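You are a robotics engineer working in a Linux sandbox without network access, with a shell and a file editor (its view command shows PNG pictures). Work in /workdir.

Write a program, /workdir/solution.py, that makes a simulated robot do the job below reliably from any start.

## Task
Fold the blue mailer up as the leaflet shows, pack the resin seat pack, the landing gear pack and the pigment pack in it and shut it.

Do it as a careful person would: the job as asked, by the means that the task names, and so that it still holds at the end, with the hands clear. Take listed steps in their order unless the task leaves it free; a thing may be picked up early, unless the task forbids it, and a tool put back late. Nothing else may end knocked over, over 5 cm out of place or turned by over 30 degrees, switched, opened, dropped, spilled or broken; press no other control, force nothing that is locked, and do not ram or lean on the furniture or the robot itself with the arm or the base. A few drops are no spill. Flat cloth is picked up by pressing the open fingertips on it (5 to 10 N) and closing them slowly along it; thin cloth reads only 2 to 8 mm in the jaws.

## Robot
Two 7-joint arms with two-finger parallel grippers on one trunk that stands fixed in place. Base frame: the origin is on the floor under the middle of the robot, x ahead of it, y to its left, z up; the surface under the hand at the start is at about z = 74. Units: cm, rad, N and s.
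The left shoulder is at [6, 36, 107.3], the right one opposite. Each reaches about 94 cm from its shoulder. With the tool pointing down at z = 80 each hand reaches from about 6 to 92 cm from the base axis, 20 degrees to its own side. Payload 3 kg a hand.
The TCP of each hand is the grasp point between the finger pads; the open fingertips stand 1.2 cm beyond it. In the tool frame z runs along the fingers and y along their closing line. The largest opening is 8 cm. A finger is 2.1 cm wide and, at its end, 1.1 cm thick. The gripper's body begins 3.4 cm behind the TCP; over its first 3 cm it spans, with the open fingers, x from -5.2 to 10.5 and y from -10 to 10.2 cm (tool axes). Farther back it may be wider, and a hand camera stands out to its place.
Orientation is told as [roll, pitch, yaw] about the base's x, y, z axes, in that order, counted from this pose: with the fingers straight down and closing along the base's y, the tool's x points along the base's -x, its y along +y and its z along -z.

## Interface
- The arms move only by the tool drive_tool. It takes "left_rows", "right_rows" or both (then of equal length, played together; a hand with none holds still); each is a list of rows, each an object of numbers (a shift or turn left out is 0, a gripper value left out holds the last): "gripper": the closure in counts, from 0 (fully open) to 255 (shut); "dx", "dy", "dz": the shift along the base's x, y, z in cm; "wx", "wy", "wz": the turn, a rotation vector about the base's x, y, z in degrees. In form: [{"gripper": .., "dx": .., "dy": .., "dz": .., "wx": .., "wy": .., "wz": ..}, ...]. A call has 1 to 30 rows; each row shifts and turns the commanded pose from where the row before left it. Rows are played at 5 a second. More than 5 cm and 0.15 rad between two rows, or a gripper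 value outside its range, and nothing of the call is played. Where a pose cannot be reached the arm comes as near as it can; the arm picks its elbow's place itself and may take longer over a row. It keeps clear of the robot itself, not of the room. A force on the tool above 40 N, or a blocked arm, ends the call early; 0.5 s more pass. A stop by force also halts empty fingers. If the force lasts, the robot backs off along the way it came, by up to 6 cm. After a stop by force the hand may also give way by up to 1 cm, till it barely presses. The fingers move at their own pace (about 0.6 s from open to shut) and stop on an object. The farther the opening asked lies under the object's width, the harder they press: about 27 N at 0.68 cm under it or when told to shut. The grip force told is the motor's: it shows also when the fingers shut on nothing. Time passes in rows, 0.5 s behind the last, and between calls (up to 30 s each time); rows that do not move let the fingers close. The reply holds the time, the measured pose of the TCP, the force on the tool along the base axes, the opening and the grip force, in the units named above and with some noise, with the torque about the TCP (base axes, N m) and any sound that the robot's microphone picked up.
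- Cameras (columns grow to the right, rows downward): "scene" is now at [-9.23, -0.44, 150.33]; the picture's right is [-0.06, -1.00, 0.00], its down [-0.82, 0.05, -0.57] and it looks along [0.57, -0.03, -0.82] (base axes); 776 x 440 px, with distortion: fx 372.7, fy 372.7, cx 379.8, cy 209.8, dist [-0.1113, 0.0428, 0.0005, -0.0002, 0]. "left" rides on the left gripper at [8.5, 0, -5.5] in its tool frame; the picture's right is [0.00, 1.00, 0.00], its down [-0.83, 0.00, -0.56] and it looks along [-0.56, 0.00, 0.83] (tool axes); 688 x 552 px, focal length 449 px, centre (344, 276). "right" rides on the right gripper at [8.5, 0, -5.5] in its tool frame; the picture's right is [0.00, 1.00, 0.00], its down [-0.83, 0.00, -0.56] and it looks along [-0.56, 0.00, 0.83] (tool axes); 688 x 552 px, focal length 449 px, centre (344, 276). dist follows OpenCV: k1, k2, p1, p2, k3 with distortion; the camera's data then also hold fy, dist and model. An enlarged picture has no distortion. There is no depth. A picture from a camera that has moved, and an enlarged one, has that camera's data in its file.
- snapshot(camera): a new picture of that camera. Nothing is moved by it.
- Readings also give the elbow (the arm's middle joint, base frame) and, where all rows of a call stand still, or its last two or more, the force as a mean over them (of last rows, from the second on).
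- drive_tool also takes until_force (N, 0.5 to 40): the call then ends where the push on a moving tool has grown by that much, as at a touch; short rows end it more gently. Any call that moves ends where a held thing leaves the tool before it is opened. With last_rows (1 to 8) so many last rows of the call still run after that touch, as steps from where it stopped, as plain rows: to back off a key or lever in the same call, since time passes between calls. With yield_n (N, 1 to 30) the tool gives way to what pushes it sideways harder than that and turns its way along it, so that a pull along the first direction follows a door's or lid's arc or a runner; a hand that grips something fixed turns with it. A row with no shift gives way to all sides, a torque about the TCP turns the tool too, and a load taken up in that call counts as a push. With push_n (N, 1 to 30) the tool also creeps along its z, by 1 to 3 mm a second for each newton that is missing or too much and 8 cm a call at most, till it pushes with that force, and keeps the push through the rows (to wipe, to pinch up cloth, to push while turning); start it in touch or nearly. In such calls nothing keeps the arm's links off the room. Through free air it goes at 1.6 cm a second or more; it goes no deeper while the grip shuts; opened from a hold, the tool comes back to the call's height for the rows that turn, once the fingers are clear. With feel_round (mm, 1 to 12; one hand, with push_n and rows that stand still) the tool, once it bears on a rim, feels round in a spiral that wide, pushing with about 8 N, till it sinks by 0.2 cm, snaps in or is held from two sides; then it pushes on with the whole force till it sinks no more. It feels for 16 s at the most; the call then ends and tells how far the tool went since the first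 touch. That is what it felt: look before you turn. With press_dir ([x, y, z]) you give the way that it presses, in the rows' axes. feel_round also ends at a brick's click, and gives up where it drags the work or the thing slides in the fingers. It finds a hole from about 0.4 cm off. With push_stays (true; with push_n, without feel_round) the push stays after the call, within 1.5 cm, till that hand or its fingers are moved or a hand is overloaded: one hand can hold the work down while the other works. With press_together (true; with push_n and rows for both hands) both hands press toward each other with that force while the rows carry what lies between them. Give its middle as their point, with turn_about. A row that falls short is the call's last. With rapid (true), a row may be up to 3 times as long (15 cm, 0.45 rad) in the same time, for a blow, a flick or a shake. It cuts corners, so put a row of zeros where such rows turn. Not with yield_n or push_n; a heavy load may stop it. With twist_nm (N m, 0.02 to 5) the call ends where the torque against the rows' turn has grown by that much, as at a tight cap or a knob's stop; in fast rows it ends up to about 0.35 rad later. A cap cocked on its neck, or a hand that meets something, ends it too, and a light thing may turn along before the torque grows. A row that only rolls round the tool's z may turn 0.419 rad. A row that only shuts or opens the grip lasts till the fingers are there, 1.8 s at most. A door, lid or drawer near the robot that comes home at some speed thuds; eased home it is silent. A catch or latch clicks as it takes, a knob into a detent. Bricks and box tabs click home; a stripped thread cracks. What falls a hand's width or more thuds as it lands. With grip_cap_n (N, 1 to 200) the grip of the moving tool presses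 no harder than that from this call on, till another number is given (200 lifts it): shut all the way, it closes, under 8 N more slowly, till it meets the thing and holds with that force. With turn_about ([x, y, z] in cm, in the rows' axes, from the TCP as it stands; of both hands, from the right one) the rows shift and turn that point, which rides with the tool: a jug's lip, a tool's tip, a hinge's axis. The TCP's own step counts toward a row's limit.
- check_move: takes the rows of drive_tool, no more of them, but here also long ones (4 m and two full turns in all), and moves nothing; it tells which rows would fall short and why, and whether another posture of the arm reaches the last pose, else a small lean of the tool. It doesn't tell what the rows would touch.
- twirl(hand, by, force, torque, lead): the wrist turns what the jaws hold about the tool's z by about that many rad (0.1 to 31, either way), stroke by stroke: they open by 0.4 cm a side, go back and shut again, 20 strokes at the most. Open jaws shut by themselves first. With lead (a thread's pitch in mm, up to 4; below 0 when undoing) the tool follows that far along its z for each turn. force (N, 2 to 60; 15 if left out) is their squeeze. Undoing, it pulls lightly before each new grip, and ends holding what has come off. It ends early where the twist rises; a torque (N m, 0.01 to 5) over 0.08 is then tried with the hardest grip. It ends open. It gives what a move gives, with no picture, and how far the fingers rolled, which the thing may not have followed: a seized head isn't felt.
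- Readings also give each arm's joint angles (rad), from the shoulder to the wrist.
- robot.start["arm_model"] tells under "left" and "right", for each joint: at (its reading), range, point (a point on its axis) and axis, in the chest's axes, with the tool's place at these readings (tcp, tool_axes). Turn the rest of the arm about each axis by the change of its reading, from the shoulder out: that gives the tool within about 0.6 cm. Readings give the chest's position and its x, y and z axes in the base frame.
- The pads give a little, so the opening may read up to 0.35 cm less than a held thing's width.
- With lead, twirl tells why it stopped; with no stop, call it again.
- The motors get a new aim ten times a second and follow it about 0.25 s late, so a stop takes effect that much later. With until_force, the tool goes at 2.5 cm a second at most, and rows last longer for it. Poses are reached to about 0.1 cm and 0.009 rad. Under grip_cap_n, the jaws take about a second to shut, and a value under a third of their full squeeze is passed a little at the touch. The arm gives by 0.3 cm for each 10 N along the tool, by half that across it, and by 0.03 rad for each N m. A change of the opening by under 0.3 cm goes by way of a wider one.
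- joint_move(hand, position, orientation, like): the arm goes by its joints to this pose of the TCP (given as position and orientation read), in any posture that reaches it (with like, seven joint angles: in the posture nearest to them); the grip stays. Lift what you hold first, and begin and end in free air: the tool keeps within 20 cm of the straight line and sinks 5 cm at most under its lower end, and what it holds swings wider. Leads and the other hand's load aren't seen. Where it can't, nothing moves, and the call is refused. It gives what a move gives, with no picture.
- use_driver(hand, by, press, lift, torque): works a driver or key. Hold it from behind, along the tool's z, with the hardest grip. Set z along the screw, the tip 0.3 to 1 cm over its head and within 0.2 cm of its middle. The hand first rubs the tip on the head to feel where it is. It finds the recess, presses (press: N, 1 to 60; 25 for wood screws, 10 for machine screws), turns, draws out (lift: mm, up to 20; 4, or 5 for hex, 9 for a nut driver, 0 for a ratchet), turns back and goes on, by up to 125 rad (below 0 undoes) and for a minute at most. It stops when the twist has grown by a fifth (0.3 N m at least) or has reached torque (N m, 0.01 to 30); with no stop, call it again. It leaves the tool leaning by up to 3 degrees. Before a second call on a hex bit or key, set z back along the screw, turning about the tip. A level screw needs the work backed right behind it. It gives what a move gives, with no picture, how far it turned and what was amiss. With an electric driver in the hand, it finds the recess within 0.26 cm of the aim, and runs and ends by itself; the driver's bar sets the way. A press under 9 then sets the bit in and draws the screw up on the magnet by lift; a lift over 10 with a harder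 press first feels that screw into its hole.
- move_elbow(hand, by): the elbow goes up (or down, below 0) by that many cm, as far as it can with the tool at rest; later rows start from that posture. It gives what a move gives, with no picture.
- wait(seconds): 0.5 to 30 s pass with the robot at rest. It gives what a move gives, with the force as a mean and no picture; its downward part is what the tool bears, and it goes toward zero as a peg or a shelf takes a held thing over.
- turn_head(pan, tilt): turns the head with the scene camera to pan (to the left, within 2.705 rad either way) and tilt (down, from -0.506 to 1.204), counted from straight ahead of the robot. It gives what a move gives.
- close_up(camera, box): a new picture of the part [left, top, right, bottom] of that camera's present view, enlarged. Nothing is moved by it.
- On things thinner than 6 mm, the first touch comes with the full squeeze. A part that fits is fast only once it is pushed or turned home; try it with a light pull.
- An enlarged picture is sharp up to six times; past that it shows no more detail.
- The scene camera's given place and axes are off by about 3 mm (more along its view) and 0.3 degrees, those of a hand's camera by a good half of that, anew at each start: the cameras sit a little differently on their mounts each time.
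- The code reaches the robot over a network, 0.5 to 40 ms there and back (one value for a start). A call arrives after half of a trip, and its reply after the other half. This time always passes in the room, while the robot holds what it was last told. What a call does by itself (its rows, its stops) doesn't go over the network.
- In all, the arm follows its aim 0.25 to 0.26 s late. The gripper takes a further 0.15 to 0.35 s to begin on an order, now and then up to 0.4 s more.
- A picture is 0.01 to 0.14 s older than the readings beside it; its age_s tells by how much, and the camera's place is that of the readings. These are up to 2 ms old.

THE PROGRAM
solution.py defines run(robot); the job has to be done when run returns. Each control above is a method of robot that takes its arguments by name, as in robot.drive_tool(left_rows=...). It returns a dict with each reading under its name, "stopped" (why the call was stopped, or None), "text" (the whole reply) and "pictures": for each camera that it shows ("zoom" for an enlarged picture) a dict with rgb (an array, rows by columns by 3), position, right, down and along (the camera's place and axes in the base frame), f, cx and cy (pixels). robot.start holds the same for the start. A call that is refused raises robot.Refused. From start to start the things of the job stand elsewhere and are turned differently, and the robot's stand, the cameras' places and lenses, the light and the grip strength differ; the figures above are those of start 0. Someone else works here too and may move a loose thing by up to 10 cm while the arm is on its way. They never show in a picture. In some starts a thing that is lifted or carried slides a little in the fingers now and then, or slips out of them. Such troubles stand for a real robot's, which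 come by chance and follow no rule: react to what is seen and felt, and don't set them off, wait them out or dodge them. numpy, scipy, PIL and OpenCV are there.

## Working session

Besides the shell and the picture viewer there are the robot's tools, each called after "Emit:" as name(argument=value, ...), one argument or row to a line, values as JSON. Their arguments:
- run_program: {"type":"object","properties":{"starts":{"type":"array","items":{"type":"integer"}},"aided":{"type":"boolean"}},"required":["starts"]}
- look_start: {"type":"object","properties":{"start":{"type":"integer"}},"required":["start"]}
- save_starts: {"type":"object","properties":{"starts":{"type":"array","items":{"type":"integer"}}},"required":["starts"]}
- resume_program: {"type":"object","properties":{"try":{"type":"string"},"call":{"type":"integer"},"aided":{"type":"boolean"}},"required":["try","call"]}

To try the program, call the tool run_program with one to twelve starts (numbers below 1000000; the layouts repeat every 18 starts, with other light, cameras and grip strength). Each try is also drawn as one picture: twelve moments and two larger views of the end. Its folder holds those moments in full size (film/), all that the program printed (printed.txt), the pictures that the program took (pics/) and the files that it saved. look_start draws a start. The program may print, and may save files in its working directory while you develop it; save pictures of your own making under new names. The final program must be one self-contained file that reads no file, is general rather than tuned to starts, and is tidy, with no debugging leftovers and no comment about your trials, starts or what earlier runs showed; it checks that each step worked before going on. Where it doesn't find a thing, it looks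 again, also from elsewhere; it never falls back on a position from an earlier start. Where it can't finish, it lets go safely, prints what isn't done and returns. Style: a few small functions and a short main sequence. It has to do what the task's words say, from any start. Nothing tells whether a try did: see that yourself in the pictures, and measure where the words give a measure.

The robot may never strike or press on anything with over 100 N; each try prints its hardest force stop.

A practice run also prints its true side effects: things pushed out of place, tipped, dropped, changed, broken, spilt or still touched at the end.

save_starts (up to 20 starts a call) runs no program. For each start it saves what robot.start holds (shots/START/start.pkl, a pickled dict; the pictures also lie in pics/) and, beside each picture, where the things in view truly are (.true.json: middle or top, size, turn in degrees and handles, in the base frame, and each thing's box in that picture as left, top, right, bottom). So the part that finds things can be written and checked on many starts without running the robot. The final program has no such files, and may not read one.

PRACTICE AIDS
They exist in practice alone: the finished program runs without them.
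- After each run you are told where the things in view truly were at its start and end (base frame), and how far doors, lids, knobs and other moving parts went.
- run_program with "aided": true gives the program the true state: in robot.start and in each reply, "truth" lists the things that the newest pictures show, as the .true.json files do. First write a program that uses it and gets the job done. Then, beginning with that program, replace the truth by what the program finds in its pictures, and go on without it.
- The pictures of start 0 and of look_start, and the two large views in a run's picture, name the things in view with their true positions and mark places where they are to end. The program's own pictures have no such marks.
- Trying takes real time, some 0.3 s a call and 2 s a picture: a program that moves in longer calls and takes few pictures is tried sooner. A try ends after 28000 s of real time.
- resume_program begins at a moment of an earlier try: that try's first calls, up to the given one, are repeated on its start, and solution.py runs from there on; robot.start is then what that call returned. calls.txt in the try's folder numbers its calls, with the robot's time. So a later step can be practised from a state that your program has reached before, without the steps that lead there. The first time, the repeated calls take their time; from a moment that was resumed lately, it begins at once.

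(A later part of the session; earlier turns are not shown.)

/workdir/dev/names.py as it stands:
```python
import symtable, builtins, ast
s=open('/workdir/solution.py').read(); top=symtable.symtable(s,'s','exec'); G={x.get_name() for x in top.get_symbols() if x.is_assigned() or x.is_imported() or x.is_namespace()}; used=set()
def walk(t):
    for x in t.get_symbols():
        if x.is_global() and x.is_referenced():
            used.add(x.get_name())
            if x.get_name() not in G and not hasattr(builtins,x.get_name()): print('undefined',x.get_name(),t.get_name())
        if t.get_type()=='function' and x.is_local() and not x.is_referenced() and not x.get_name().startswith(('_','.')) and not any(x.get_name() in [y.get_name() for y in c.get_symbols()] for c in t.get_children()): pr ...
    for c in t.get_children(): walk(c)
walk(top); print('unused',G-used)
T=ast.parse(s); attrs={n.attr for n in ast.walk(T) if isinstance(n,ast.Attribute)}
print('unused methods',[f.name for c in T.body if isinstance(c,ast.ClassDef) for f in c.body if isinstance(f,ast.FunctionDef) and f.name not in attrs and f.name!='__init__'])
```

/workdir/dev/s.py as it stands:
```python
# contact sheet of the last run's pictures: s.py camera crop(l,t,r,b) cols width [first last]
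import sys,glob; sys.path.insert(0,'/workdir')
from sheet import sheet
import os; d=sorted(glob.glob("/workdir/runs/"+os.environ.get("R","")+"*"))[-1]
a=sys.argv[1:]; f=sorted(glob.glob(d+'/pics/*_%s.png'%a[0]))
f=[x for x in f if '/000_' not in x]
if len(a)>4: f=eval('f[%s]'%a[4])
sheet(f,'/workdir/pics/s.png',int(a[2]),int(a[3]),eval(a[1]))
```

```bash
cd /workdir; python3 dev/final.py; python3 dev/names.py | grep -v "unused local"; cp solution.py old/v111.py; diff old/v108.py solution.py; awk 'length>130' solution.py | wc -l
```

```text
unused {'run'}
unused methods []
17a18,19
> HAND_ROOM = 21              # the least distance from the mailer's middle at which a hand reaches down to the table
> PACKING = (49, 19, 14)      # where the right hand reaches down into the mailer: x, y and turn
281a284,287
> def apart(box, place):
>     return np.linalg.norm(place.origin - box.origin) > HAND_ROOM
> 
> 
364,365c370,371
<     def pack(self, pack):
<         """The frame under a pack, from the hull of its colour, or None."""
---
>     def pack(self, pack, edge, worst=0.45):
>         """The frame under a pack beyond the table's edge, from the hull of its colour; None if it fits worse than that."""
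368c374
<         mask = joined(vivid & (np.abs((hue - pack.hue + 180) % 360 - 180) < pack.spread), 5)
---
>         mask = joined(vivid & (np.abs((hue - pack.hue + 180) % 360 - 180) < pack.spread), int(self.focal / (self.place[2] - TABLE)))
379c385
<         guesses = [(place, hull) for place, hull in guesses if 28 < place[0] < 88 and -48 < place[1] < 45]
---
>         guesses = [(place, hull) for place, hull in guesses if edge + 1 < place[0] < 88 and -48 < place[1] < 45]
384c390
<         return Frame(*best.x[:2], (best.x[2] + 90) % 180 - 90) if best.fun < 0.45 else None
---
>         return Frame(*best.x[:2], (best.x[2] + 90) % 180 - 90) if best.fun < worst else None
434c440
<             place = view.pack(pack)
---
>             place = view.pack(pack, self.edge, 0.55)
450c456
<         place = self.through("right").pack(pack)
---
>         place = self.through("right").pack(pack, self.edge)
783a790
>         check(apart(eyes.box, place), "the %s lies too near the mailer" % pack.name)
785,786c792,795
<         place, before = eyes.through("right").pack(pack) or eyes.find_pack(pack), place
<         steady = np.linalg.norm(place.origin - before.origin) < 1.5
---
>         seen = eyes.through("right").pack(pack, eyes.edge)
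>         latest = seen or eyes.find_pack(pack)
>         steady = np.linalg.norm(latest.origin - place.origin) < 1.5
>         place = seen or (place if steady else latest)
795a805,813
> def set_apart(arms, eyes, pack):
>     """Draw the mailer away from a pack that lies too near it for the hand, and lay the pack farther off."""
>     spot = eyes.box.pose((-1.1, -HAND_ROOM - 2, 0.9))
>     carry(arms, eyes, vec(*PACKING) + (0, 13, 0), SHELL)
>     pick(arms, eyes, pack)
>     arms.fly("right", spot, height=3)
>     let_go(arms, "right", pack.width + 1.5)
> 
> 
881,883c899,904
<     box = carry(arms, eyes, (49, 19, 14), SHELL)
<     place = eyes.view.pack(pack)
<     if place and not inside(box, place) or not eyes.sees_packed(pack):
---
>     box = carry(arms, eyes, PACKING, SHELL)
>     place = eyes.view.pack(pack, eyes.edge, 0.55)
>     if place and apart(box, place) or not eyes.sees_packed(pack):
>         if not apart(box, place or eyes.find_pack(pack)):
>             set_apart(arms, eyes, pack)
>             box = carry(arms, eyes, PACKING, SHELL)
890c911
<     box = eyes.find(SHELL, 84)
---
>     box = carry(arms, eyes, PACKING, SHELL)
925c946,947
<         arms.go("right", raised(arms.aim["right"], TABLE + 2 - arms.aim["right"][2]), touch=True, until_force=4)
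---
>         with suppress(Failed):
>             arms.go("right", raised(arms.aim["right"], TABLE + 2 - arms.aim["right"][2]), touch=True, until_force=4)
1
```

Emit:
run_program(
  starts=[112,113,114,115,116,117,118,119,120,121,122,123],
)

```text
start 112: the program ran to its end; ended at 852 s after 381 calls; force stops 0; side effects: none; picture: runs/111_start112/film.png
truly, at the start (base frame, cm): blue mailer middle [63.5, 23.1, 74.1], turned -115.0 degrees; resin seat pack middle [75.0, -15.7, 75.2], turned -21.0 degrees; blue mailer inside top [63.8, 22.9, 74.3], turned -115.0 degrees; landing gear pack middle [72.8, -22.6, 75.2], turned -18.0 degrees; pigment pack middle [70.5, -29.4, 75.2], turned -15.0 degrees; blue mailer front wall middle [56.2, 26.5, 74.1], turned to 0.0 degrees (shut 90.0, open 0.0); blue mailer right front ear middle [51.3, 15.8, 74.1], turned to -0.0 degrees (shut 90.0, open 0.0); blue mailer left front ear middle [61.3, 37.1, 74.1], turned to -0.0 degrees (shut 90.0, open 0.0); blue mailer right outer wall middle [58.0, 11.5, 74.1], turned to -0.0 degrees (shut 90.0, open 0.0); blue mailer right wall top middle [56.6, 8.6, 74.1], turned to -0.0 degrees (shut 90.0, open 0.0); blue mailer left outer wall middle [68.9, 34.6, 74.1], turned to -0.0 degrees (shut 90.0, open 0.0); blue mailer back wall middle [70.8, 19.6, 74.1], turned to -0.0 degrees (shut 90.0, open 0.0); spares tray middle [72.8, -22.6, 74.4], turned -18.0 degrees; blue mailer right inner wall middle [55.3, 5.8, 74.1], turned to -0.0 degrees (shut 90.0, open 0.0); blue mailer right back ear middle [65.6, 9.1, 74.1], turned to 0.0 degrees (shut 90.0, open 0.0); blue mailer left wall top middle [70.3, 37.5, 74.1], turned to -0.0 degrees (shut 90.0, open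 0.0)
truly, at the end (base frame, cm): blue mailer middle [57.5, 29.9, 74.1], turned -97.0 degrees; blue mailer left wall top middle [58.7, 39.4, 80.0], turned to 83.9 degrees (shut 90.0, open 0.0); blue mailer left outer wall middle [58.8, 39.7, 77.1], turned to 89.5 degrees (shut 90.0, open 0.0); blue mailer left inner wall middle [58.7, 39.0, 77.2], turned to 95.4 degrees (shut 90.0, open 0.0); blue mailer lid middle [57.5, 29.9, 79.7], turned to 91.3 degrees (shut 90.0, open 0.0); blue mailer front wall middle [52.4, 30.6, 77.0], turned to 89.0 degrees (shut 90.0, open 0.0); blue mailer tuck flap middle [52.7, 30.6, 76.9], turned to 88.2 degrees (shut 90.0, open 0.0); blue mailer back wall middle [62.6, 29.3, 77.1], turned to 91.3 degrees (shut 90.0, open 0.0); blue mailer right wall top middle [56.3, 20.5, 80.0], turned to 87.0 degrees (shut 90.0, open 0.0); spares tray middle [72.8, -22.6, 74.4], turned -18.0 degrees; blue mailer right lid wing middle [56.6, 21.5, 77.6], turned to 96.2 degrees (shut 90.0, open 0.0); blue mailer right inner wall middle [56.4, 20.9, 77.2], turned to 92.3 degrees (shut 90.0, open 0.0); blue mailer right outer wall middle [56.3, 20.2, 77.1], turned to 89.5 degrees (shut 90.0, open 0.0)
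truly, parts that move: blue mailer front wall turns from 90 (shut) to 0 (open) degrees: 0 at the start, -10.4 to 143.1 on the way, 89 at the end; blue mailer right front ear turns from 90 (shut) to 0 (open) degrees: -0 at the start, -18.9 to 172 on the way, 89.4 at the end; blue mailer left front ear turns from 90 (shut) to 0 (open) degrees: -0 at the start, -18.9 to 172 on the way, 89.4 at the end; blue mailer right outer wall turns from 90 (shut) to 0 (open) degrees: -0 at the start, -0.8 to 90.5 on the way, 89.5 at the end; blue mailer right wall top turns from 90 (shut) to 0 (open) degrees: -0 at the start, -0.4 to 88 on the way, 87 at the end; blue mailer left outer wall turns from 90 (shut) to 0 (open) degrees: -0 at the start, -0.1 to 90.3 on the way, 89.5 at the end; blue mailer back wall turns from 90 (shut) to 0 (open) degrees: -0 at the start, -0.6 to 148 on the way, 91.3 at the end; blue mailer right inner wall turns from 90 (shut) to 0 (open) degrees: -0 at the start, -0 to 109.6 on the way, 92.3 at the end
The mailer is folded, packed and shut.

start 113: the program ran to its end; ended at 843 s after 383 calls; force stops 0; side effects: none; picture: runs/111_start113/film.png
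truly, at the start (base frame, cm): blue mailer middle [61.9, 19.2, 74.1], turned -67.0 degrees; resin seat pack middle [73.8, -9.4, 75.2], turned -2.0 degrees; blue mailer inside top [62.2, 19.4, 74.3], turned -67.0 degrees; landing gear pack middle [73.9, -16.6, 75.2], turned 1.0 degrees; pigment pack middle [73.9, -23.8, 75.2], turned 4.0 degrees; blue mailer front wall middle [54.5, 16.0, 74.1], turned to 0.0 degrees (shut 90.0, open 0.0); blue mailer left front ear middle [49.9, 26.9, 74.1], turned to -0.0 degrees (shut 90.0, open 0.0); blue mailer left outer wall middle [56.8, 30.9, 74.1], turned to -0.0 degrees (shut 90.0, open 0.0); blue mailer right front ear middle [59.3, 5.3, 74.1], turned to -0.0 degrees (shut 90.0, open 0.0); blue mailer left wall top middle [55.5, 33.9, 74.1], turned to -0.0 degrees (shut 90.0, open 0.0); blue mailer left inner wall middle [54.3, 36.8, 74.1], turned to -0.0 degrees (shut 90.0, open 0.0); spares tray middle [73.9, -16.6, 74.4], turned 1.0 degrees; blue mailer right outer wall middle [66.9, 7.5, 74.1], turned to -0.0 degrees (shut 90.0, open 0.0); blue mailer back wall middle [69.3, 22.4, 74.1], turned to -0.0 degrees (shut 90.0, open 0.0); blue mailer left back ear middle [64.5, 33.1, 74.1], turned to 0.0 degrees (shut 90.0, open 0.0); blue mailer right wall top middle [68.2, 4.6, 74.1], turned to -0.0 degrees (shut 90.0, open 0.0)
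truly, at the end (base frame, cm): blue mailer middle [52.1, 30.2, 74.1], turned -99.0 degrees; blue mailer left wall top middle [53.5, 39.7, 80.0], turned to 84.4 degrees (shut 90.0, open 0.0); blue mailer left outer wall middle [53.6, 40.0, 77.1], turned to 89.5 degrees (shut 90.0, open 0.0); blue mailer left inner wall middle [53.4, 39.3, 77.2], turned to 94.8 degrees (shut 90.0, open 0.0); blue mailer lid middle [52.1, 30.2, 79.7], turned to 91.4 degrees (shut 90.0, open 0.0); blue mailer front wall middle [46.9, 31.0, 77.0], turned to 89.0 degrees (shut 90.0, open 0.0); blue mailer tuck flap middle [47.2, 31.0, 76.9], turned to 88.2 degrees (shut 90.0, open 0.0); blue mailer back wall middle [57.1, 29.5, 77.1], turned to 91.3 degrees (shut 90.0, open 0.0); blue mailer right wall top middle [50.6, 20.8, 80.0], turned to 87.7 degrees (shut 90.0, open 0.0); blue mailer right lid wing middle [50.9, 21.7, 77.6], turned to 93.3 degrees (shut 90.0, open 0.0); blue mailer right inner wall middle [50.7, 21.2, 77.2], turned to 91.6 degrees (shut 90.0, open 0.0); blue mailer right outer wall middle [50.6, 20.5, 77.1], turned to 89.5 degrees (shut 90.0, open 0.0); spares tray middle [73.9, -16.6, 74.4], turned 1.0 degrees
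truly, parts that move: blue mailer front wall turns from 90 (shut) to 0 (open) degrees: 0 at the start, -8.8 to 143.8 on the way, 89 at the end; blue mailer left front ear turns from 90 (shut) to 0 (open) degrees: -0 at the start, -20.9 to 172 on the way, 89.4 at the end; blue mailer left outer wall turns from 90 (shut) to 0 (open) degrees: -0 at the start, -0 to 90.4 on the way, 89.5 at the end; blue mailer right front ear turns from 90 (shut) to 0 (open) degrees: -0 at the start, -20.9 to 172 on the way, 89.4 at the end; blue mailer left wall top turns from 90 (shut) to 0 (open) degrees: -0 at the start, -0 to 96.9 on the way, 84.4 at the end; blue mailer left inner wall turns from 90 (shut) to 0 (open) degrees: -0 at the start, -0 to 109.6 on the way, 94.8 at the end; blue mailer right outer wall turns from 90 (shut) to 0 (open) degrees: -0 at the start, -0.9 to 90.5 on the way, 89.5 at the end; blue mailer back wall turns from 90 (shut) to 0 (open) degrees: -0 at the start, -0.2 to 148.1 on the way, 91.3 at the end
The mailer is folded, packed and shut.

start 114: the program ran to its end; ended at 848 s after 383 calls; force stops 0; side effects: none; picture: runs/111_start114/film.png
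truly, at the start (base frame, cm): blue mailer middle [53.0, 13.5, 74.1], turned -98.0 degrees; resin seat pack middle [50.9, -25.8, 75.2], turned 133.0 degrees; blue mailer inside top [53.4, 13.4, 74.3], turned -98.0 degrees; landing gear pack middle [55.9, -20.6, 75.2], turned 136.0 degrees; pigment pack middle [60.9, -15.4, 75.2], turned 139.0 degrees; blue mailer left outer wall middle [54.7, 26.1, 74.1], turned to -0.0 degrees (shut 90.0, open 0.0); blue mailer left back ear middle [62.4, 24.1, 74.1], turned to 0.0 degrees (shut 90.0, open 0.0); blue mailer left wall top middle [55.1, 29.3, 74.1], turned to -0.0 degrees (shut 90.0, open 0.0); blue mailer left front ear middle [46.7, 26.2, 74.1], turned to -0.0 degrees (shut 90.0, open 0.0); blue mailer back wall middle [61.0, 12.4, 74.1], turned to -0.0 degrees (shut 90.0, open 0.0); blue mailer front wall middle [45.1, 14.6, 74.1], turned to 0.0 degrees (shut 90.0, open 0.0); blue mailer left inner wall middle [55.5, 32.5, 74.1], turned to -0.0 degrees (shut 90.0, open 0.0); blue mailer left lid wing middle [70.3, 22.1, 74.1], turned to 0.0 degrees (shut 90.0, open 0.0); blue mailer lid middle [68.8, 11.4, 74.1], turned to -0.0 degrees (shut 90.0, open 0.0); spares tray middle [55.9, -20.6, 74.4], turned 136.0 degrees; blue mailer right outer wall middle [51.3, 0.9, 74.1], turned to -0.0 degrees (shut 90.0, open 0.0)
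truly, at the end (base frame, cm): blue mailer middle [47.7, 29.9, 74.1], turned -98.0 degrees; blue mailer left wall top middle [49.0, 39.3, 80.0], turned to 85.8 degrees (shut 90.0, open 0.0); blue mailer left outer wall middle [49.1, 39.6, 77.1], turned to 89.5 degrees (shut 90.0, open 0.0); blue mailer left inner wall middle [49.0, 38.9, 77.2], turned to 93.5 degrees (shut 90.0, open 0.0); blue mailer lid middle [47.8, 29.9, 79.7], turned to 91.5 degrees (shut 90.0, open 0.0); spares tray middle [55.9, -20.6, 74.4], turned 136.0 degrees; blue mailer front wall middle [42.6, 30.6, 77.0], turned to 89.0 degrees (shut 90.0, open 0.0); blue mailer tuck flap middle [42.9, 30.5, 76.9], turned to 88.0 degrees (shut 90.0, open 0.0); blue mailer back wall middle [52.8, 29.2, 77.1], turned to 91.1 degrees (shut 90.0, open 0.0); blue mailer right wall top middle [46.5, 20.4, 80.0], turned to 85.8 degrees (shut 90.0, open 0.0); blue mailer right lid wing middle [46.7, 21.4, 77.6], turned to 94.0 degrees (shut 90.0, open 0.0); blue mailer right inner wall middle [46.5, 20.8, 77.2], turned to 93.4 degrees (shut 90.0, open 0.0); blue mailer right outer wall middle [46.4, 20.1, 77.1], turned to 89.5 degrees (shut 90.0, open 0.0)
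truly, parts that move: blue mailer left outer wall turns from 90 (shut) to 0 (open) degrees: -0 at the start, -0 to 90.4 on the way, 89.5 at the end; blue mailer left back ear turns from 90 (shut) to 0 (open) degrees: 0 at the start, -24.8 to 172 on the way, 89.5 at the end; blue mailer left wall top turns from 90 (shut) to 0 (open) degrees: -0 at the start, -0 to 91.1 on the way, 85.8 at the end; blue mailer left front ear turns from 90 (shut) to 0 (open) degrees: -0 at the start, -28 to 172 on the way, 89.4 at the end; blue mailer back wall turns from 90 (shut) to 0 (open) degrees: -0 at the start, -0.1 to 146.6 on the way, 91.1 at the end; blue mailer front wall turns from 90 (shut) to 0 (open) degrees: 0 at the start, -8.6 to 147 on the way, 89 at the end; blue mailer left inner wall turns from 90 (shut) to 0 (open) degrees: -0 at the start, -0 to 99.8 on the way, 93.5 at the end; blue mailer left lid wing turns from 90 (shut) to 0 (open) degrees: 0 at the start, -4.1 to 172 on the way, 94.2 at the end
The mailer is folded, packed and shut.

start 115: the program ran to its end; ended at 867 s after 382 calls; force stops 0; side effects: none; picture: runs/111_start115/film.png
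truly, at the start (base frame, cm): blue mailer middle [54.1, 9.5, 74.1], turned -32.0 degrees; resin seat pack middle [49.3, -18.5, 75.2], turned 43.0 degrees; blue mailer inside top [54.4, 9.9, 74.3], turned -32.0 degrees; landing gear pack middle [54.4, -23.5, 75.2], turned 46.0 degrees; pigment pack middle [59.6, -28.6, 75.2], turned 49.0 degrees; blue mailer back wall middle [58.4, 16.4, 74.1], turned to -0.0 degrees (shut 90.0, open 0.0); blue mailer front wall middle [49.9, 2.7, 74.1], turned to 0.0 degrees (shut 90.0, open 0.0); blue mailer right outer wall middle [65.0, 2.8, 74.1], turned to -0.0 degrees (shut 90.0, open 0.0); blue mailer right back ear middle [68.3, 10.0, 74.1], turned to 0.0 degrees (shut 90.0, open 0.0); blue mailer left back ear middle [48.4, 22.4, 74.1], turned to 0.0 degrees (shut 90.0, open 0.0); blue mailer lid middle [62.6, 23.0, 74.1], turned to -0.0 degrees (shut 90.0, open 0.0); blue mailer left outer wall middle [43.3, 16.3, 74.1], turned to -0.0 degrees (shut 90.0, open 0.0); blue mailer right front ear middle [59.9, -3.4, 74.1], turned to -0.0 degrees (shut 90.0, open 0.0); blue mailer right wall top middle [67.7, 1.0, 74.1], turned to -0.0 degrees (shut 90.0, open 0.0); blue mailer left front ear middle [40.0, 9.0, 74.1], turned to -0.0 degrees (shut 90.0, open 0.0); blue mailer left wall top middle [40.6, 18.0, 74.1], turned to -0.0 degrees (shut 90.0, open 0.0)
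truly, at the end (base frame, cm): blue mailer middle [47.3, 29.8, 74.1], turned -98.0 degrees; blue mailer left wall top middle [48.6, 39.2, 80.0], turned to 85.1 degrees (shut 90.0, open 0.0); blue mailer left outer wall middle [48.7, 39.5, 77.1], turned to 89.5 degrees (shut 90.0, open 0.0); blue mailer left inner wall middle [48.6, 38.8, 77.2], turned to 94.1 degrees (shut 90.0, open 0.0); spares tray middle [54.5, -23.5, 74.4], turned 46.0 degrees; blue mailer lid middle [47.3, 29.8, 79.7], turned to 91.3 degrees (shut 90.0, open 0.0); blue mailer front wall middle [42.2, 30.5, 77.0], turned to 89.0 degrees (shut 90.0, open 0.0); blue mailer tuck flap middle [42.5, 30.4, 76.9], turned to 88.2 degrees (shut 90.0, open 0.0); blue mailer back wall middle [52.4, 29.1, 77.1], turned to 91.3 degrees (shut 90.0, open 0.0); blue mailer right wall top middle [46.0, 20.3, 80.0], turned to 79.9 degrees (shut 90.0, open 0.0); blue mailer right lid wing middle [46.2, 21.3, 77.6], turned to 94.3 degrees (shut 90.0, open 0.0); blue mailer right inner wall middle [46.1, 20.7, 77.3], turned to 99.2 degrees (shut 90.0, open 0.0); blue mailer right outer wall middle [46.0, 20.0, 77.1], turned to 89.6 degrees (shut 90.0, open 0.0)
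truly, parts that move: blue mailer back wall turns from 90 (shut) to 0 (open) degrees: -0 at the start, -1.2 to 147 on the way, 91.3 at the end; blue mailer front wall turns from 90 (shut) to 0 (open) degrees: 0 at the start, -5.9 to 146.7 on the way, 89 at the end; blue mailer right outer wall turns from 90 (shut) to 0 (open) degrees: -0 at the start, -0.5 to 90.4 on the way, 89.6 at the end; blue mailer right back ear turns from 90 (shut) to 0 (open) degrees: 0 at the start, -25.8 to 158.8 on the way, 89.4 at the end; blue mailer left back ear turns from 90 (shut) to 0 (open) degrees: 0 at the start, -25.8 to 172 on the way, 89.5 at the end; blue mailer lid turns from 90 (shut) to 0 (open) degrees: -0 at the start, -9 to 91.4 on the way, 91.3 at the end; blue mailer left outer wall turns from 90 (shut) to 0 (open) degrees: -0 at the start, -0.1 to 90.4 on the way, 89.5 at the end; blue mailer right front ear turns from 90 (shut) to 0 (open) degrees: -0 at the start, -27.9 to 172 on the way, 89.5 at the end
The mailer is folded, packed and shut.

start 116: the program ran to its end; ended at 845 s after 376 calls; force stops 0; side effects: none; picture: runs/111_start116/film.png
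truly, at the start (base frame, cm): blue mailer middle [61.4, 19.6, 74.1], turned -102.0 degrees; resin seat pack middle [60.3, -16.3, 75.2], turned 57.0 degrees; blue mailer inside top [61.8, 19.5, 74.3], turned -102.0 degrees; landing gear pack middle [66.6, -19.9, 75.2], turned 60.0 degrees; pigment pack middle [72.8, -23.6, 75.2], turned 63.0 degrees; blue mailer front wall middle [53.5, 21.3, 74.1], turned to 0.0 degrees (shut 90.0, open 0.0); blue mailer right front ear middle [51.2, 9.8, 74.1], turned to -0.0 degrees (shut 90.0, open 0.0); spares tray middle [66.6, -19.9, 74.4], turned 60.0 degrees; blue mailer right outer wall middle [58.7, 7.2, 74.1], turned to -0.0 degrees (shut 90.0, open 0.0); blue mailer right wall top middle [58.0, 4.0, 74.1], turned to -0.0 degrees (shut 90.0, open 0.0); blue mailer left front ear middle [56.1, 32.8, 74.1], turned to -0.0 degrees (shut 90.0, open 0.0); blue mailer right inner wall middle [57.3, 0.9, 74.1], turned to -0.0 degrees (shut 90.0, open 0.0); blue mailer back wall middle [69.3, 17.9, 74.1], turned to -0.0 degrees (shut 90.0, open 0.0); blue mailer right back ear middle [66.6, 6.5, 74.1], turned to 0.0 degrees (shut 90.0, open 0.0); blue mailer left outer wall middle [64.1, 32.1, 74.1], turned to -0.0 degrees (shut 90.0, open 0.0); blue mailer left wall top middle [64.8, 35.2, 74.1], turned to -0.0 degrees (shut 90.0, open 0.0)
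truly, at the end (base frame, cm): blue mailer middle [57.1, 29.9, 74.1], turned -95.0 degrees; blue mailer left wall top middle [58.0, 39.4, 80.0], turned to 84.6 degrees (shut 90.0, open 0.0); blue mailer left outer wall middle [58.0, 39.7, 77.1], turned to 89.5 degrees (shut 90.0, open 0.0); blue mailer left inner wall middle [58.0, 39.0, 77.2], turned to 94.7 degrees (shut 90.0, open 0.0); blue mailer lid middle [57.2, 29.9, 79.7], turned to 91.3 degrees (shut 90.0, open 0.0); blue mailer front wall middle [52.0, 30.4, 77.0], turned to 89.0 degrees (shut 90.0, open 0.0); blue mailer tuck flap middle [52.3, 30.4, 76.9], turned to 88.2 degrees (shut 90.0, open 0.0); blue mailer back wall middle [62.2, 29.5, 77.1], turned to 91.3 degrees (shut 90.0, open 0.0); spares tray middle [66.5, -19.9, 74.4], turned 60.0 degrees; blue mailer right wall top middle [56.3, 20.4, 80.0], turned to 83.1 degrees (shut 90.0, open 0.0); blue mailer right lid wing middle [56.5, 21.7, 77.6], turned to 101.1 degrees (shut 90.0, open 0.0); blue mailer right inner wall middle [56.3, 20.8, 77.2], turned to 96.1 degrees (shut 90.0, open 0.0); blue mailer right outer wall middle [56.2, 20.1, 77.1], turned to 89.6 degrees (shut 90.0, open 0.0)
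truly, parts that move: blue mailer front wall turns from 90 (shut) to 0 (open) degrees: 0 at the start, -9.1 to 145.5 on the way, 89 at the end; blue mailer right front ear turns from 90 (shut) to 0 (open) degrees: -0 at the start, -25.4 to 172 on the way, 89.5 at the end; blue mailer right outer wall turns from 90 (shut) to 0 (open) degrees: -0 at the start, -2.1 to 90.2 on the way, 89.6 at the end; blue mailer right wall top turns from 90 (shut) to 0 (open) degrees: -0 at the start, -0.5 to 88.1 on the way, 83.1 at the end; blue mailer left front ear turns from 90 (shut) to 0 (open) degrees: -0 at the start, -25.4 to 172 on the way, 89.5 at the end; blue mailer right inner wall turns from 90 (shut) to 0 (open) degrees: -0 at the start, -0 to 108.5 on the way, 96.1 at the end; blue mailer back wall turns from 90 (shut) to 0 (open) degrees: -0 at the start, -0.2 to 150.8 on the way, 91.3 at the end; blue mailer right back ear turns from 90 (shut) to 0 (open) degrees: 0 at the start, -39.4 to 162 on the way, 89.4 at the end
The mailer is folded, packed and shut.

start 117: the program ran to its end; ended at 1002 s after 457 calls; force stops 0; side effects: none; picture: runs/111_start117/film.png
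truly, at the start (base frame, cm): blue mailer middle [60.5, 18.5, 74.1], turned -117.0 degrees; resin seat pack middle [52.2, -32.2, 75.2], turned 144.0 degrees; blue mailer inside top [60.9, 18.3, 74.3], turned -117.0 degrees; landing gear pack middle [56.1, -26.2, 75.2], turned 147.0 degrees; pigment pack middle [60.0, -20.1, 75.2], turned 150.0 degrees; blue mailer front wall middle [53.4, 22.1, 74.1], turned to 0.0 degrees (shut 90.0, open 0.0); blue mailer back wall middle [67.7, 14.8, 74.1], turned to -0.0 degrees (shut 90.0, open 0.0); blue mailer right outer wall middle [54.7, 7.1, 74.1], turned to -0.0 degrees (shut 90.0, open 0.0); spares tray middle [56.1, -26.2, 74.4], turned 147.0 degrees; blue mailer right front ear middle [48.2, 11.6, 74.1], turned to -0.0 degrees (shut 90.0, open 0.0); blue mailer right back ear middle [62.2, 4.4, 74.1], turned to 0.0 degrees (shut 90.0, open 0.0); blue mailer right wall top middle [53.3, 4.3, 74.1], turned to -0.0 degrees (shut 90.0, open 0.0); blue mailer left outer wall middle [66.3, 29.8, 74.1], turned to -0.0 degrees (shut 90.0, open 0.0); blue mailer right inner wall middle [51.8, 1.4, 74.1], turned to -0.0 degrees (shut 90.0, open 0.0); blue mailer left front ear middle [58.8, 32.5, 74.1], turned to -0.0 degrees (shut 90.0, open 0.0); blue mailer lid middle [74.7, 11.2, 74.1], turned to -0.0 degrees (shut 90.0, open 0.0)
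truly, at the end (base frame, cm): blue mailer middle [47.7, 30.1, 74.1], turned -96.0 degrees; blue mailer left wall top middle [48.7, 39.5, 80.0], turned to 83.4 degrees (shut 90.0, open 0.0); blue mailer left outer wall middle [48.7, 39.9, 77.1], turned to 89.5 degrees (shut 90.0, open 0.0); blue mailer left inner wall middle [48.7, 39.1, 77.2], turned to 95.8 degrees (shut 90.0, open 0.0); spares tray middle [56.1, -26.2, 74.4], turned 147.0 degrees; blue mailer lid middle [47.7, 30.1, 79.7], turned to 91.3 degrees (shut 90.0, open 0.0); blue mailer front wall middle [42.4, 30.6, 77.0], turned to 86.5 degrees (shut 90.0, open 0.0); blue mailer back wall middle [52.8, 29.5, 77.1], turned to 91.3 degrees (shut 90.0, open 0.0); blue mailer tuck flap middle [42.8, 30.6, 76.9], turned to 88.1 degrees (shut 90.0, open 0.0); blue mailer right wall top middle [46.7, 20.6, 80.0], turned to 84.2 degrees (shut 90.0, open 0.0); blue mailer right lid wing middle [46.9, 21.5, 77.6], turned to 93.6 degrees (shut 90.0, open 0.0); blue mailer right inner wall middle [46.7, 21.0, 77.2], turned to 95.1 degrees (shut 90.0, open 0.0); blue mailer right front ear middle [43.6, 20.9, 77.0], turned to 89.5 degrees (shut 90.0, open 0.0); blue mailer right outer wall middle [46.7, 20.3, 77.1], turned to 89.5 degrees (shut 90.0, open 0.0)
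truly, parts that move: blue mailer front wall turns from 90 (shut) to 0 (open) degrees: 0 at the start, -6.7 to 144.1 on the way, 86.5 at the end; blue mailer back wall turns from 90 (shut) to 0 (open) degrees: -0 at the start, -0.4 to 150.9 on the way, 91.3 at the end; blue mailer right outer wall turns from 90 (shut) to 0 (open) degrees: -0 at the start, -2.3 to 90.3 on the way, 89.5 at the end; blue mailer right front ear turns from 90 (shut) to 0 (open) degrees: -0 at the start, -21.5 to 172 on the way, 89.5 at the end; blue mailer right back ear turns from 90 (shut) to 0 (open) degrees: 0 at the start, -39.5 to 162.1 on the way, 89.5 at the end; blue mailer right wall top turns from 90 (shut) to 0 (open) degrees: -0 at the start, -0.5 to 88.4 on the way, 84.2 at the end; blue mailer left outer wall turns from 90 (shut) to 0 (open) degrees: -0 at the start, -0.1 to 90.4 on the way, 89.5 at the end; blue mailer right inner wall turns from 90 (shut) to 0 (open) degrees: -0 at the start, -0 to 105.4 on the way, 95.1 at the end
Trouble: a move was stopped: stopped in row 7 (right hand): the force on the tool changed by as much as was asked; the commanded pose now lies on the row's line, as far along as the tool got
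Trouble: a move was stopped: stopped in row 10 (right hand): the force on the tool changed by as much as was asked; the commanded pose now lies on the row's line, as far along as the tool got
The mailer is folded, packed and shut.

start 118: the program ran to its end; ended at 857 s after 387 calls; force stops 0; side effects: none; picture: runs/111_start118/film.png
truly, at the start (base frame, cm): blue mailer middle [53.7, 10.1, 74.1], turned -76.0 degrees; resin seat pack middle [72.4, -33.8, 75.2], turned -159.0 degrees; blue mailer inside top [54.1, 10.2, 74.3], turned -76.0 degrees; landing gear pack middle [69.5, -27.3, 75.2], turned -156.0 degrees; pigment pack middle [66.5, -20.7, 75.2], turned -153.0 degrees; blue mailer front wall middle [45.9, 8.2, 74.1], turned to -0.0 degrees (shut 90.0, open 0.0); blue mailer back wall middle [61.5, 12.0, 74.1], turned to -0.0 degrees (shut 90.0, open 0.0); blue mailer left outer wall middle [50.7, 22.5, 74.1], turned to -0.0 degrees (shut 90.0, open 0.0); blue mailer left front ear middle [43.2, 19.7, 74.1], turned to -0.0 degrees (shut 90.0, open 0.0); blue mailer left back ear middle [58.6, 23.4, 74.1], turned to 0.0 degrees (shut 90.0, open 0.0); blue mailer left wall top middle [49.9, 25.7, 74.1], turned to -0.0 degrees (shut 90.0, open 0.0); blue mailer right outer wall middle [56.7, -2.3, 74.1], turned to -0.0 degrees (shut 90.0, open 0.0); blue mailer right front ear middle [48.8, -3.2, 74.1], turned to -0.0 degrees (shut 90.0, open 0.0); blue mailer right back ear middle [64.2, 0.6, 74.1], turned to 0.0 degrees (shut 90.0, open 0.0); blue mailer left inner wall middle [49.2, 28.7, 74.1], turned to 0.0 degrees (shut 90.0, open 0.0); blue mailer lid middle [69.2, 13.9, 74.1], turned to -0.0 degrees (shut 90.0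, open 0.0)
truly, at the end (base frame, cm): blue mailer middle [52.2, 30.0, 74.1], turned -97.0 degrees; blue mailer left wall top middle [53.4, 39.4, 80.0], turned to 84.8 degrees (shut 90.0, open 0.0); blue mailer left outer wall middle [53.4, 39.8, 77.1], turned to 89.5 degrees (shut 90.0, open 0.0); blue mailer left inner wall middle [53.3, 39.1, 77.2], turned to 94.5 degrees (shut 90.0, open 0.0); blue mailer lid middle [52.2, 30.0, 79.7], turned to 91.4 degrees (shut 90.0, open 0.0); blue mailer front wall middle [47.0, 30.7, 77.0], turned to 89.0 degrees (shut 90.0, open 0.0); blue mailer tuck flap middle [47.3, 30.6, 76.9], turned to 88.1 degrees (shut 90.0, open 0.0); blue mailer back wall middle [57.2, 29.3, 77.1], turned to 91.2 degrees (shut 90.0, open 0.0); spares tray middle [69.5, -27.3, 74.4], turned -156.0 degrees; blue mailer right wall top middle [50.9, 20.6, 80.0], turned to 87.1 degrees (shut 90.0, open 0.0); blue mailer right lid wing middle [51.1, 21.5, 77.6], turned to 93.7 degrees (shut 90.0, open 0.0); blue mailer right inner wall middle [51.0, 20.9, 77.2], turned to 92.2 degrees (shut 90.0, open 0.0); blue mailer right outer wall middle [50.9, 20.2, 77.1], turned to 89.5 degrees (shut 90.0, open 0.0)
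truly, parts that move: blue mailer front wall turns from 90 (shut) to 0 (open) degrees: -0 at the start, -9.5 to 140.6 on the way, 89 at the end; blue mailer back wall turns from 90 (shut) to 0 (open) degrees: -0 at the start, -0.2 to 145.4 on the way, 91.2 at the end; blue mailer left outer wall turns from 90 (shut) to 0 (open) degrees: -0 at the start, -0 to 90.4 on the way, 89.5 at the end; blue mailer left front ear turns from 90 (shut) to 0 (open) degrees: -0 at the start, -12 to 172 on the way, 89.4 at the end; blue mailer left back ear turns from 90 (shut) to 0 (open) degrees: 0 at the start, -21.4 to 172 on the way, 89.5 at the end; blue mailer left wall top turns from 90 (shut) to 0 (open) degrees: -0 at the start, -0 to 90.3 on the way, 84.8 at the end; blue mailer right outer wall turns from 90 (shut) to 0 (open) degrees: -0 at the start, -0.6 to 90.4 on the way, 89.5 at the end; blue mailer right front ear turns from 90 (shut) to 0 (open) degrees: -0 at the start, -12 to 172 on the way, 89.4 at the end
The mailer is folded, packed and shut.

start 119: the program ran to its end; ended at 857 s after 385 calls; force stops 0; side effects: none; picture: runs/111_start119/film.png
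truly, at the start (base frame, cm): blue mailer middle [62.0, 11.0, 74.1], turned -70.0 degrees; resin seat pack middle [57.0, -34.4, 75.2], turned 116.0 degrees; blue mailer inside top [62.4, 11.1, 74.3], turned -70.0 degrees; landing gear pack middle [63.2, -30.9, 75.2], turned 119.0 degrees; pigment pack middle [69.5, -27.3, 75.2], turned 122.0 degrees; blue mailer back wall middle [69.6, 13.8, 74.1], turned to -0.0 degrees (shut 90.0, open 0.0); blue mailer left back ear middle [65.4, 24.7, 74.1], turned to 0.0 degrees (shut 90.0, open 0.0); blue mailer left outer wall middle [57.6, 22.9, 74.1], turned to -0.0 degrees (shut 90.0, open 0.0); blue mailer lid middle [77.0, 16.5, 74.1], turned to -0.0 degrees (shut 90.0, open 0.0); blue mailer front wall middle [54.5, 8.2, 74.1], turned to 0.0 degrees (shut 90.0, open 0.0); blue mailer right back ear middle [73.5, 2.7, 74.1], turned to 0.0 degrees (shut 90.0, open 0.0); blue mailer left wall top middle [56.5, 26.0, 74.1], turned to -0.0 degrees (shut 90.0, open 0.0); blue mailer left lid wing middle [73.2, 26.6, 74.1], turned to 0.0 degrees (shut 90.0, open 0.0); blue mailer right outer wall middle [66.4, -1.0, 74.1], turned to -0.0 degrees (shut 90.0, open 0.0); blue mailer left front ear middle [50.5, 19.2, 74.1], turned to -0.0 degrees (shut 90.0, open 0.0); blue mailer right lid wing middle [80.7, 6.3, 74.1], turned to 0.0 degrees (shut 90.0, open 0.0)
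truly, at the end (base frame, cm): blue mailer middle [52.3, 29.7, 74.1], turned -97.0 degrees; blue mailer left wall top middle [53.5, 39.2, 80.0], turned to 85.6 degrees (shut 90.0, open 0.0); blue mailer left outer wall middle [53.5, 39.5, 77.1], turned to 89.5 degrees (shut 90.0, open 0.0); blue mailer left inner wall middle [53.4, 38.8, 77.2], turned to 93.7 degrees (shut 90.0, open 0.0); blue mailer lid middle [52.3, 29.7, 79.7], turned to 91.3 degrees (shut 90.0, open 0.0); blue mailer front wall middle [47.1, 30.4, 77.0], turned to 89.0 degrees (shut 90.0, open 0.0); blue mailer tuck flap middle [47.4, 30.4, 76.9], turned to 88.2 degrees (shut 90.0, open 0.0); spares tray middle [63.2, -30.9, 74.4], turned 119.0 degrees; blue mailer back wall middle [57.3, 29.1, 77.1], turned to 91.3 degrees (shut 90.0, open 0.0); blue mailer right wall top middle [51.0, 20.3, 80.0], turned to 86.6 degrees (shut 90.0, open 0.0); blue mailer right lid wing middle [51.2, 21.2, 77.6], turned to 92.8 degrees (shut 90.0, open 0.0); blue mailer right inner wall middle [51.1, 20.7, 77.2], turned to 92.6 degrees (shut 90.0, open 0.0); blue mailer right outer wall middle [51.0, 20.0, 77.1], turned to 89.5 degrees (shut 90.0, open 0.0)
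truly, parts that move: blue mailer back wall turns from 90 (shut) to 0 (open) degrees: -0 at the start, -0.3 to 148.2 on the way, 91.3 at the end; blue mailer left back ear turns from 90 (shut) to 0 (open) degrees: 0 at the start, -27.8 to 172 on the way, 89.5 at the end; blue mailer left outer wall turns from 90 (shut) to 0 (open) degrees: -0 at the start, -0 to 90.4 on the way, 89.5 at the end; blue mailer lid turns from 90 (shut) to 0 (open) degrees: -0 at the start, -11.3 to 91.4 on the way, 91.3 at the end; blue mailer front wall turns from 90 (shut) to 0 (open) degrees: 0 at the start, -9.2 to 142.6 on the way, 89 at the end; blue mailer right back ear turns from 90 (shut) to 0 (open) degrees: 0 at the start, -27.8 to 160.8 on the way, 89.4 at the end; blue mailer left wall top turns from 90 (shut) to 0 (open) degrees: -0 at the start, -0 to 92.2 on the way, 85.6 at the end; blue mailer left lid wing turns from 90 (shut) to 0 (open) degrees: 0 at the start, -3.3 to 172 on the way, 94 at the end
The mailer is folded, packed and shut.

start 120: the program ran to its end; ended at 855 s after 379 calls; force stops 0; side effects: none; picture: runs/111_start120/film.png
truly, at the start (base frame, cm): blue mailer middle [48.0, 9.7, 74.1], turned -61.0 degrees; resin seat pack middle [45.7, -29.9, 75.2], turned 118.0 degrees; blue mailer inside top [48.3, 9.9, 74.3], turned -61.0 degrees; landing gear pack middle [51.8, -26.2, 75.2], turned 121.0 degrees; pigment pack middle [58.0, -22.5, 75.2], turned 124.0 degrees; spares tray middle [51.8, -26.2, 74.4], turned 121.0 degrees; blue mailer right lid wing middle [67.2, 8.1, 74.1], turned to 0.0 degrees (shut 90.0, open 0.0); blue mailer lid middle [61.9, 17.5, 74.1], turned to -0.0 degrees (shut 90.0, open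 0.0); blue mailer tuck flap middle [68.5, 21.2, 74.1], turned to -0.0 degrees (shut 90.0, open 0.0); blue mailer right back ear middle [60.6, 3.4, 74.1], turned to 0.0 degrees (shut 90.0, open 0.0); blue mailer back wall middle [55.0, 13.7, 74.1], turned to -0.0 degrees (shut 90.0, open 0.0); blue mailer left lid wing middle [56.7, 27.0, 74.1], turned to 0.0 degrees (shut 90.0, open 0.0); blue mailer right outer wall middle [54.2, -1.4, 74.1], turned to -0.0 degrees (shut 90.0, open 0.0); blue mailer right wall top middle [55.8, -4.2, 74.1], turned to -0.0 degrees (shut 90.0, open 0.0); blue mailer left back ear middle [49.2, 23.8, 74.1], turned to 0.0 degrees (shut 90.0, open 0.0); blue mailer right inner wall middle [57.3, -7.0, 74.1], turned to -0.0 degrees (shut 90.0, open 0.0)
truly, at the end (base frame, cm): blue mailer middle [47.7, 30.1, 74.1], turned -97.0 degrees; blue mailer left wall top middle [48.9, 39.5, 80.0], turned to 84.8 degrees (shut 90.0, open 0.0); blue mailer left outer wall middle [48.9, 39.9, 77.1], turned to 89.5 degrees (shut 90.0, open 0.0); blue mailer left inner wall middle [48.8, 39.2, 77.2], turned to 94.4 degrees (shut 90.0, open 0.0); spares tray middle [51.8, -26.2, 74.4], turned 121.0 degrees; blue mailer lid middle [47.7, 30.1, 79.7], turned to 91.3 degrees (shut 90.0, open 0.0); blue mailer front wall middle [42.5, 30.8, 77.0], turned to 89.0 degrees (shut 90.0, open 0.0); blue mailer tuck flap middle [42.8, 30.7, 76.9], turned to 88.2 degrees (shut 90.0, open 0.0); blue mailer back wall middle [52.7, 29.5, 77.1], turned to 91.3 degrees (shut 90.0, open 0.0); blue mailer right wall top middle [46.5, 20.7, 80.0], turned to 80.3 degrees (shut 90.0, open 0.0); blue mailer right lid wing middle [46.7, 21.6, 77.6], turned to 93.4 degrees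 (shut 90.0, open 0.0); blue mailer right inner wall middle [46.5, 21.0, 77.2], turned to 98.9 degrees (shut 90.0, open 0.0); blue mailer right outer wall middle [46.5, 20.3, 77.1], turned to 89.6 degrees (shut 90.0, open 0.0)
truly, parts that move: blue mailer right lid wing turns from 90 (shut) to 0 (open) degrees: 0 at the start, -13.5 to 172 on the way, 93.4 at the end; blue mailer lid turns from 90 (shut) to 0 (open) degrees: -0 at the start, -11.7 to 91.4 on the way, 91.3 at the end; blue mailer tuck flap turns from 90 (shut) to 0 (open) degrees: -0 at the start, -0 to 116.7 on the way, 88.2 at the end; blue mailer right back ear turns from 90 (shut) to 0 (open) degrees: 0 at the start, -26.4 to 162 on the way, 89.4 at the end; blue mailer back wall turns from 90 (shut) to 0 (open) degrees: -0 at the start, -0.2 to 147.1 on the way, 91.3 at the end; blue mailer left lid wing turns from 90 (shut) to 0 (open) degrees: 0 at the start, -4 to 172 on the way, 93.3 at the end; blue mailer right outer wall turns from 90 (shut) to 0 (open) degrees: -0 at the start, -0.5 to 90.4 on the way, 89.6 at the end; blue mailer right wall top turns from 90 (shut) to 0 (open) degrees: -0 at the start, -0.5 to 88.1 on the way, 80.3 at the end
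The mailer is folded, packed and shut.

start 121: the program ran to its end; ended at 832 s after 374 calls; force stops 0; side effects: none; picture: runs/111_start121/film.png
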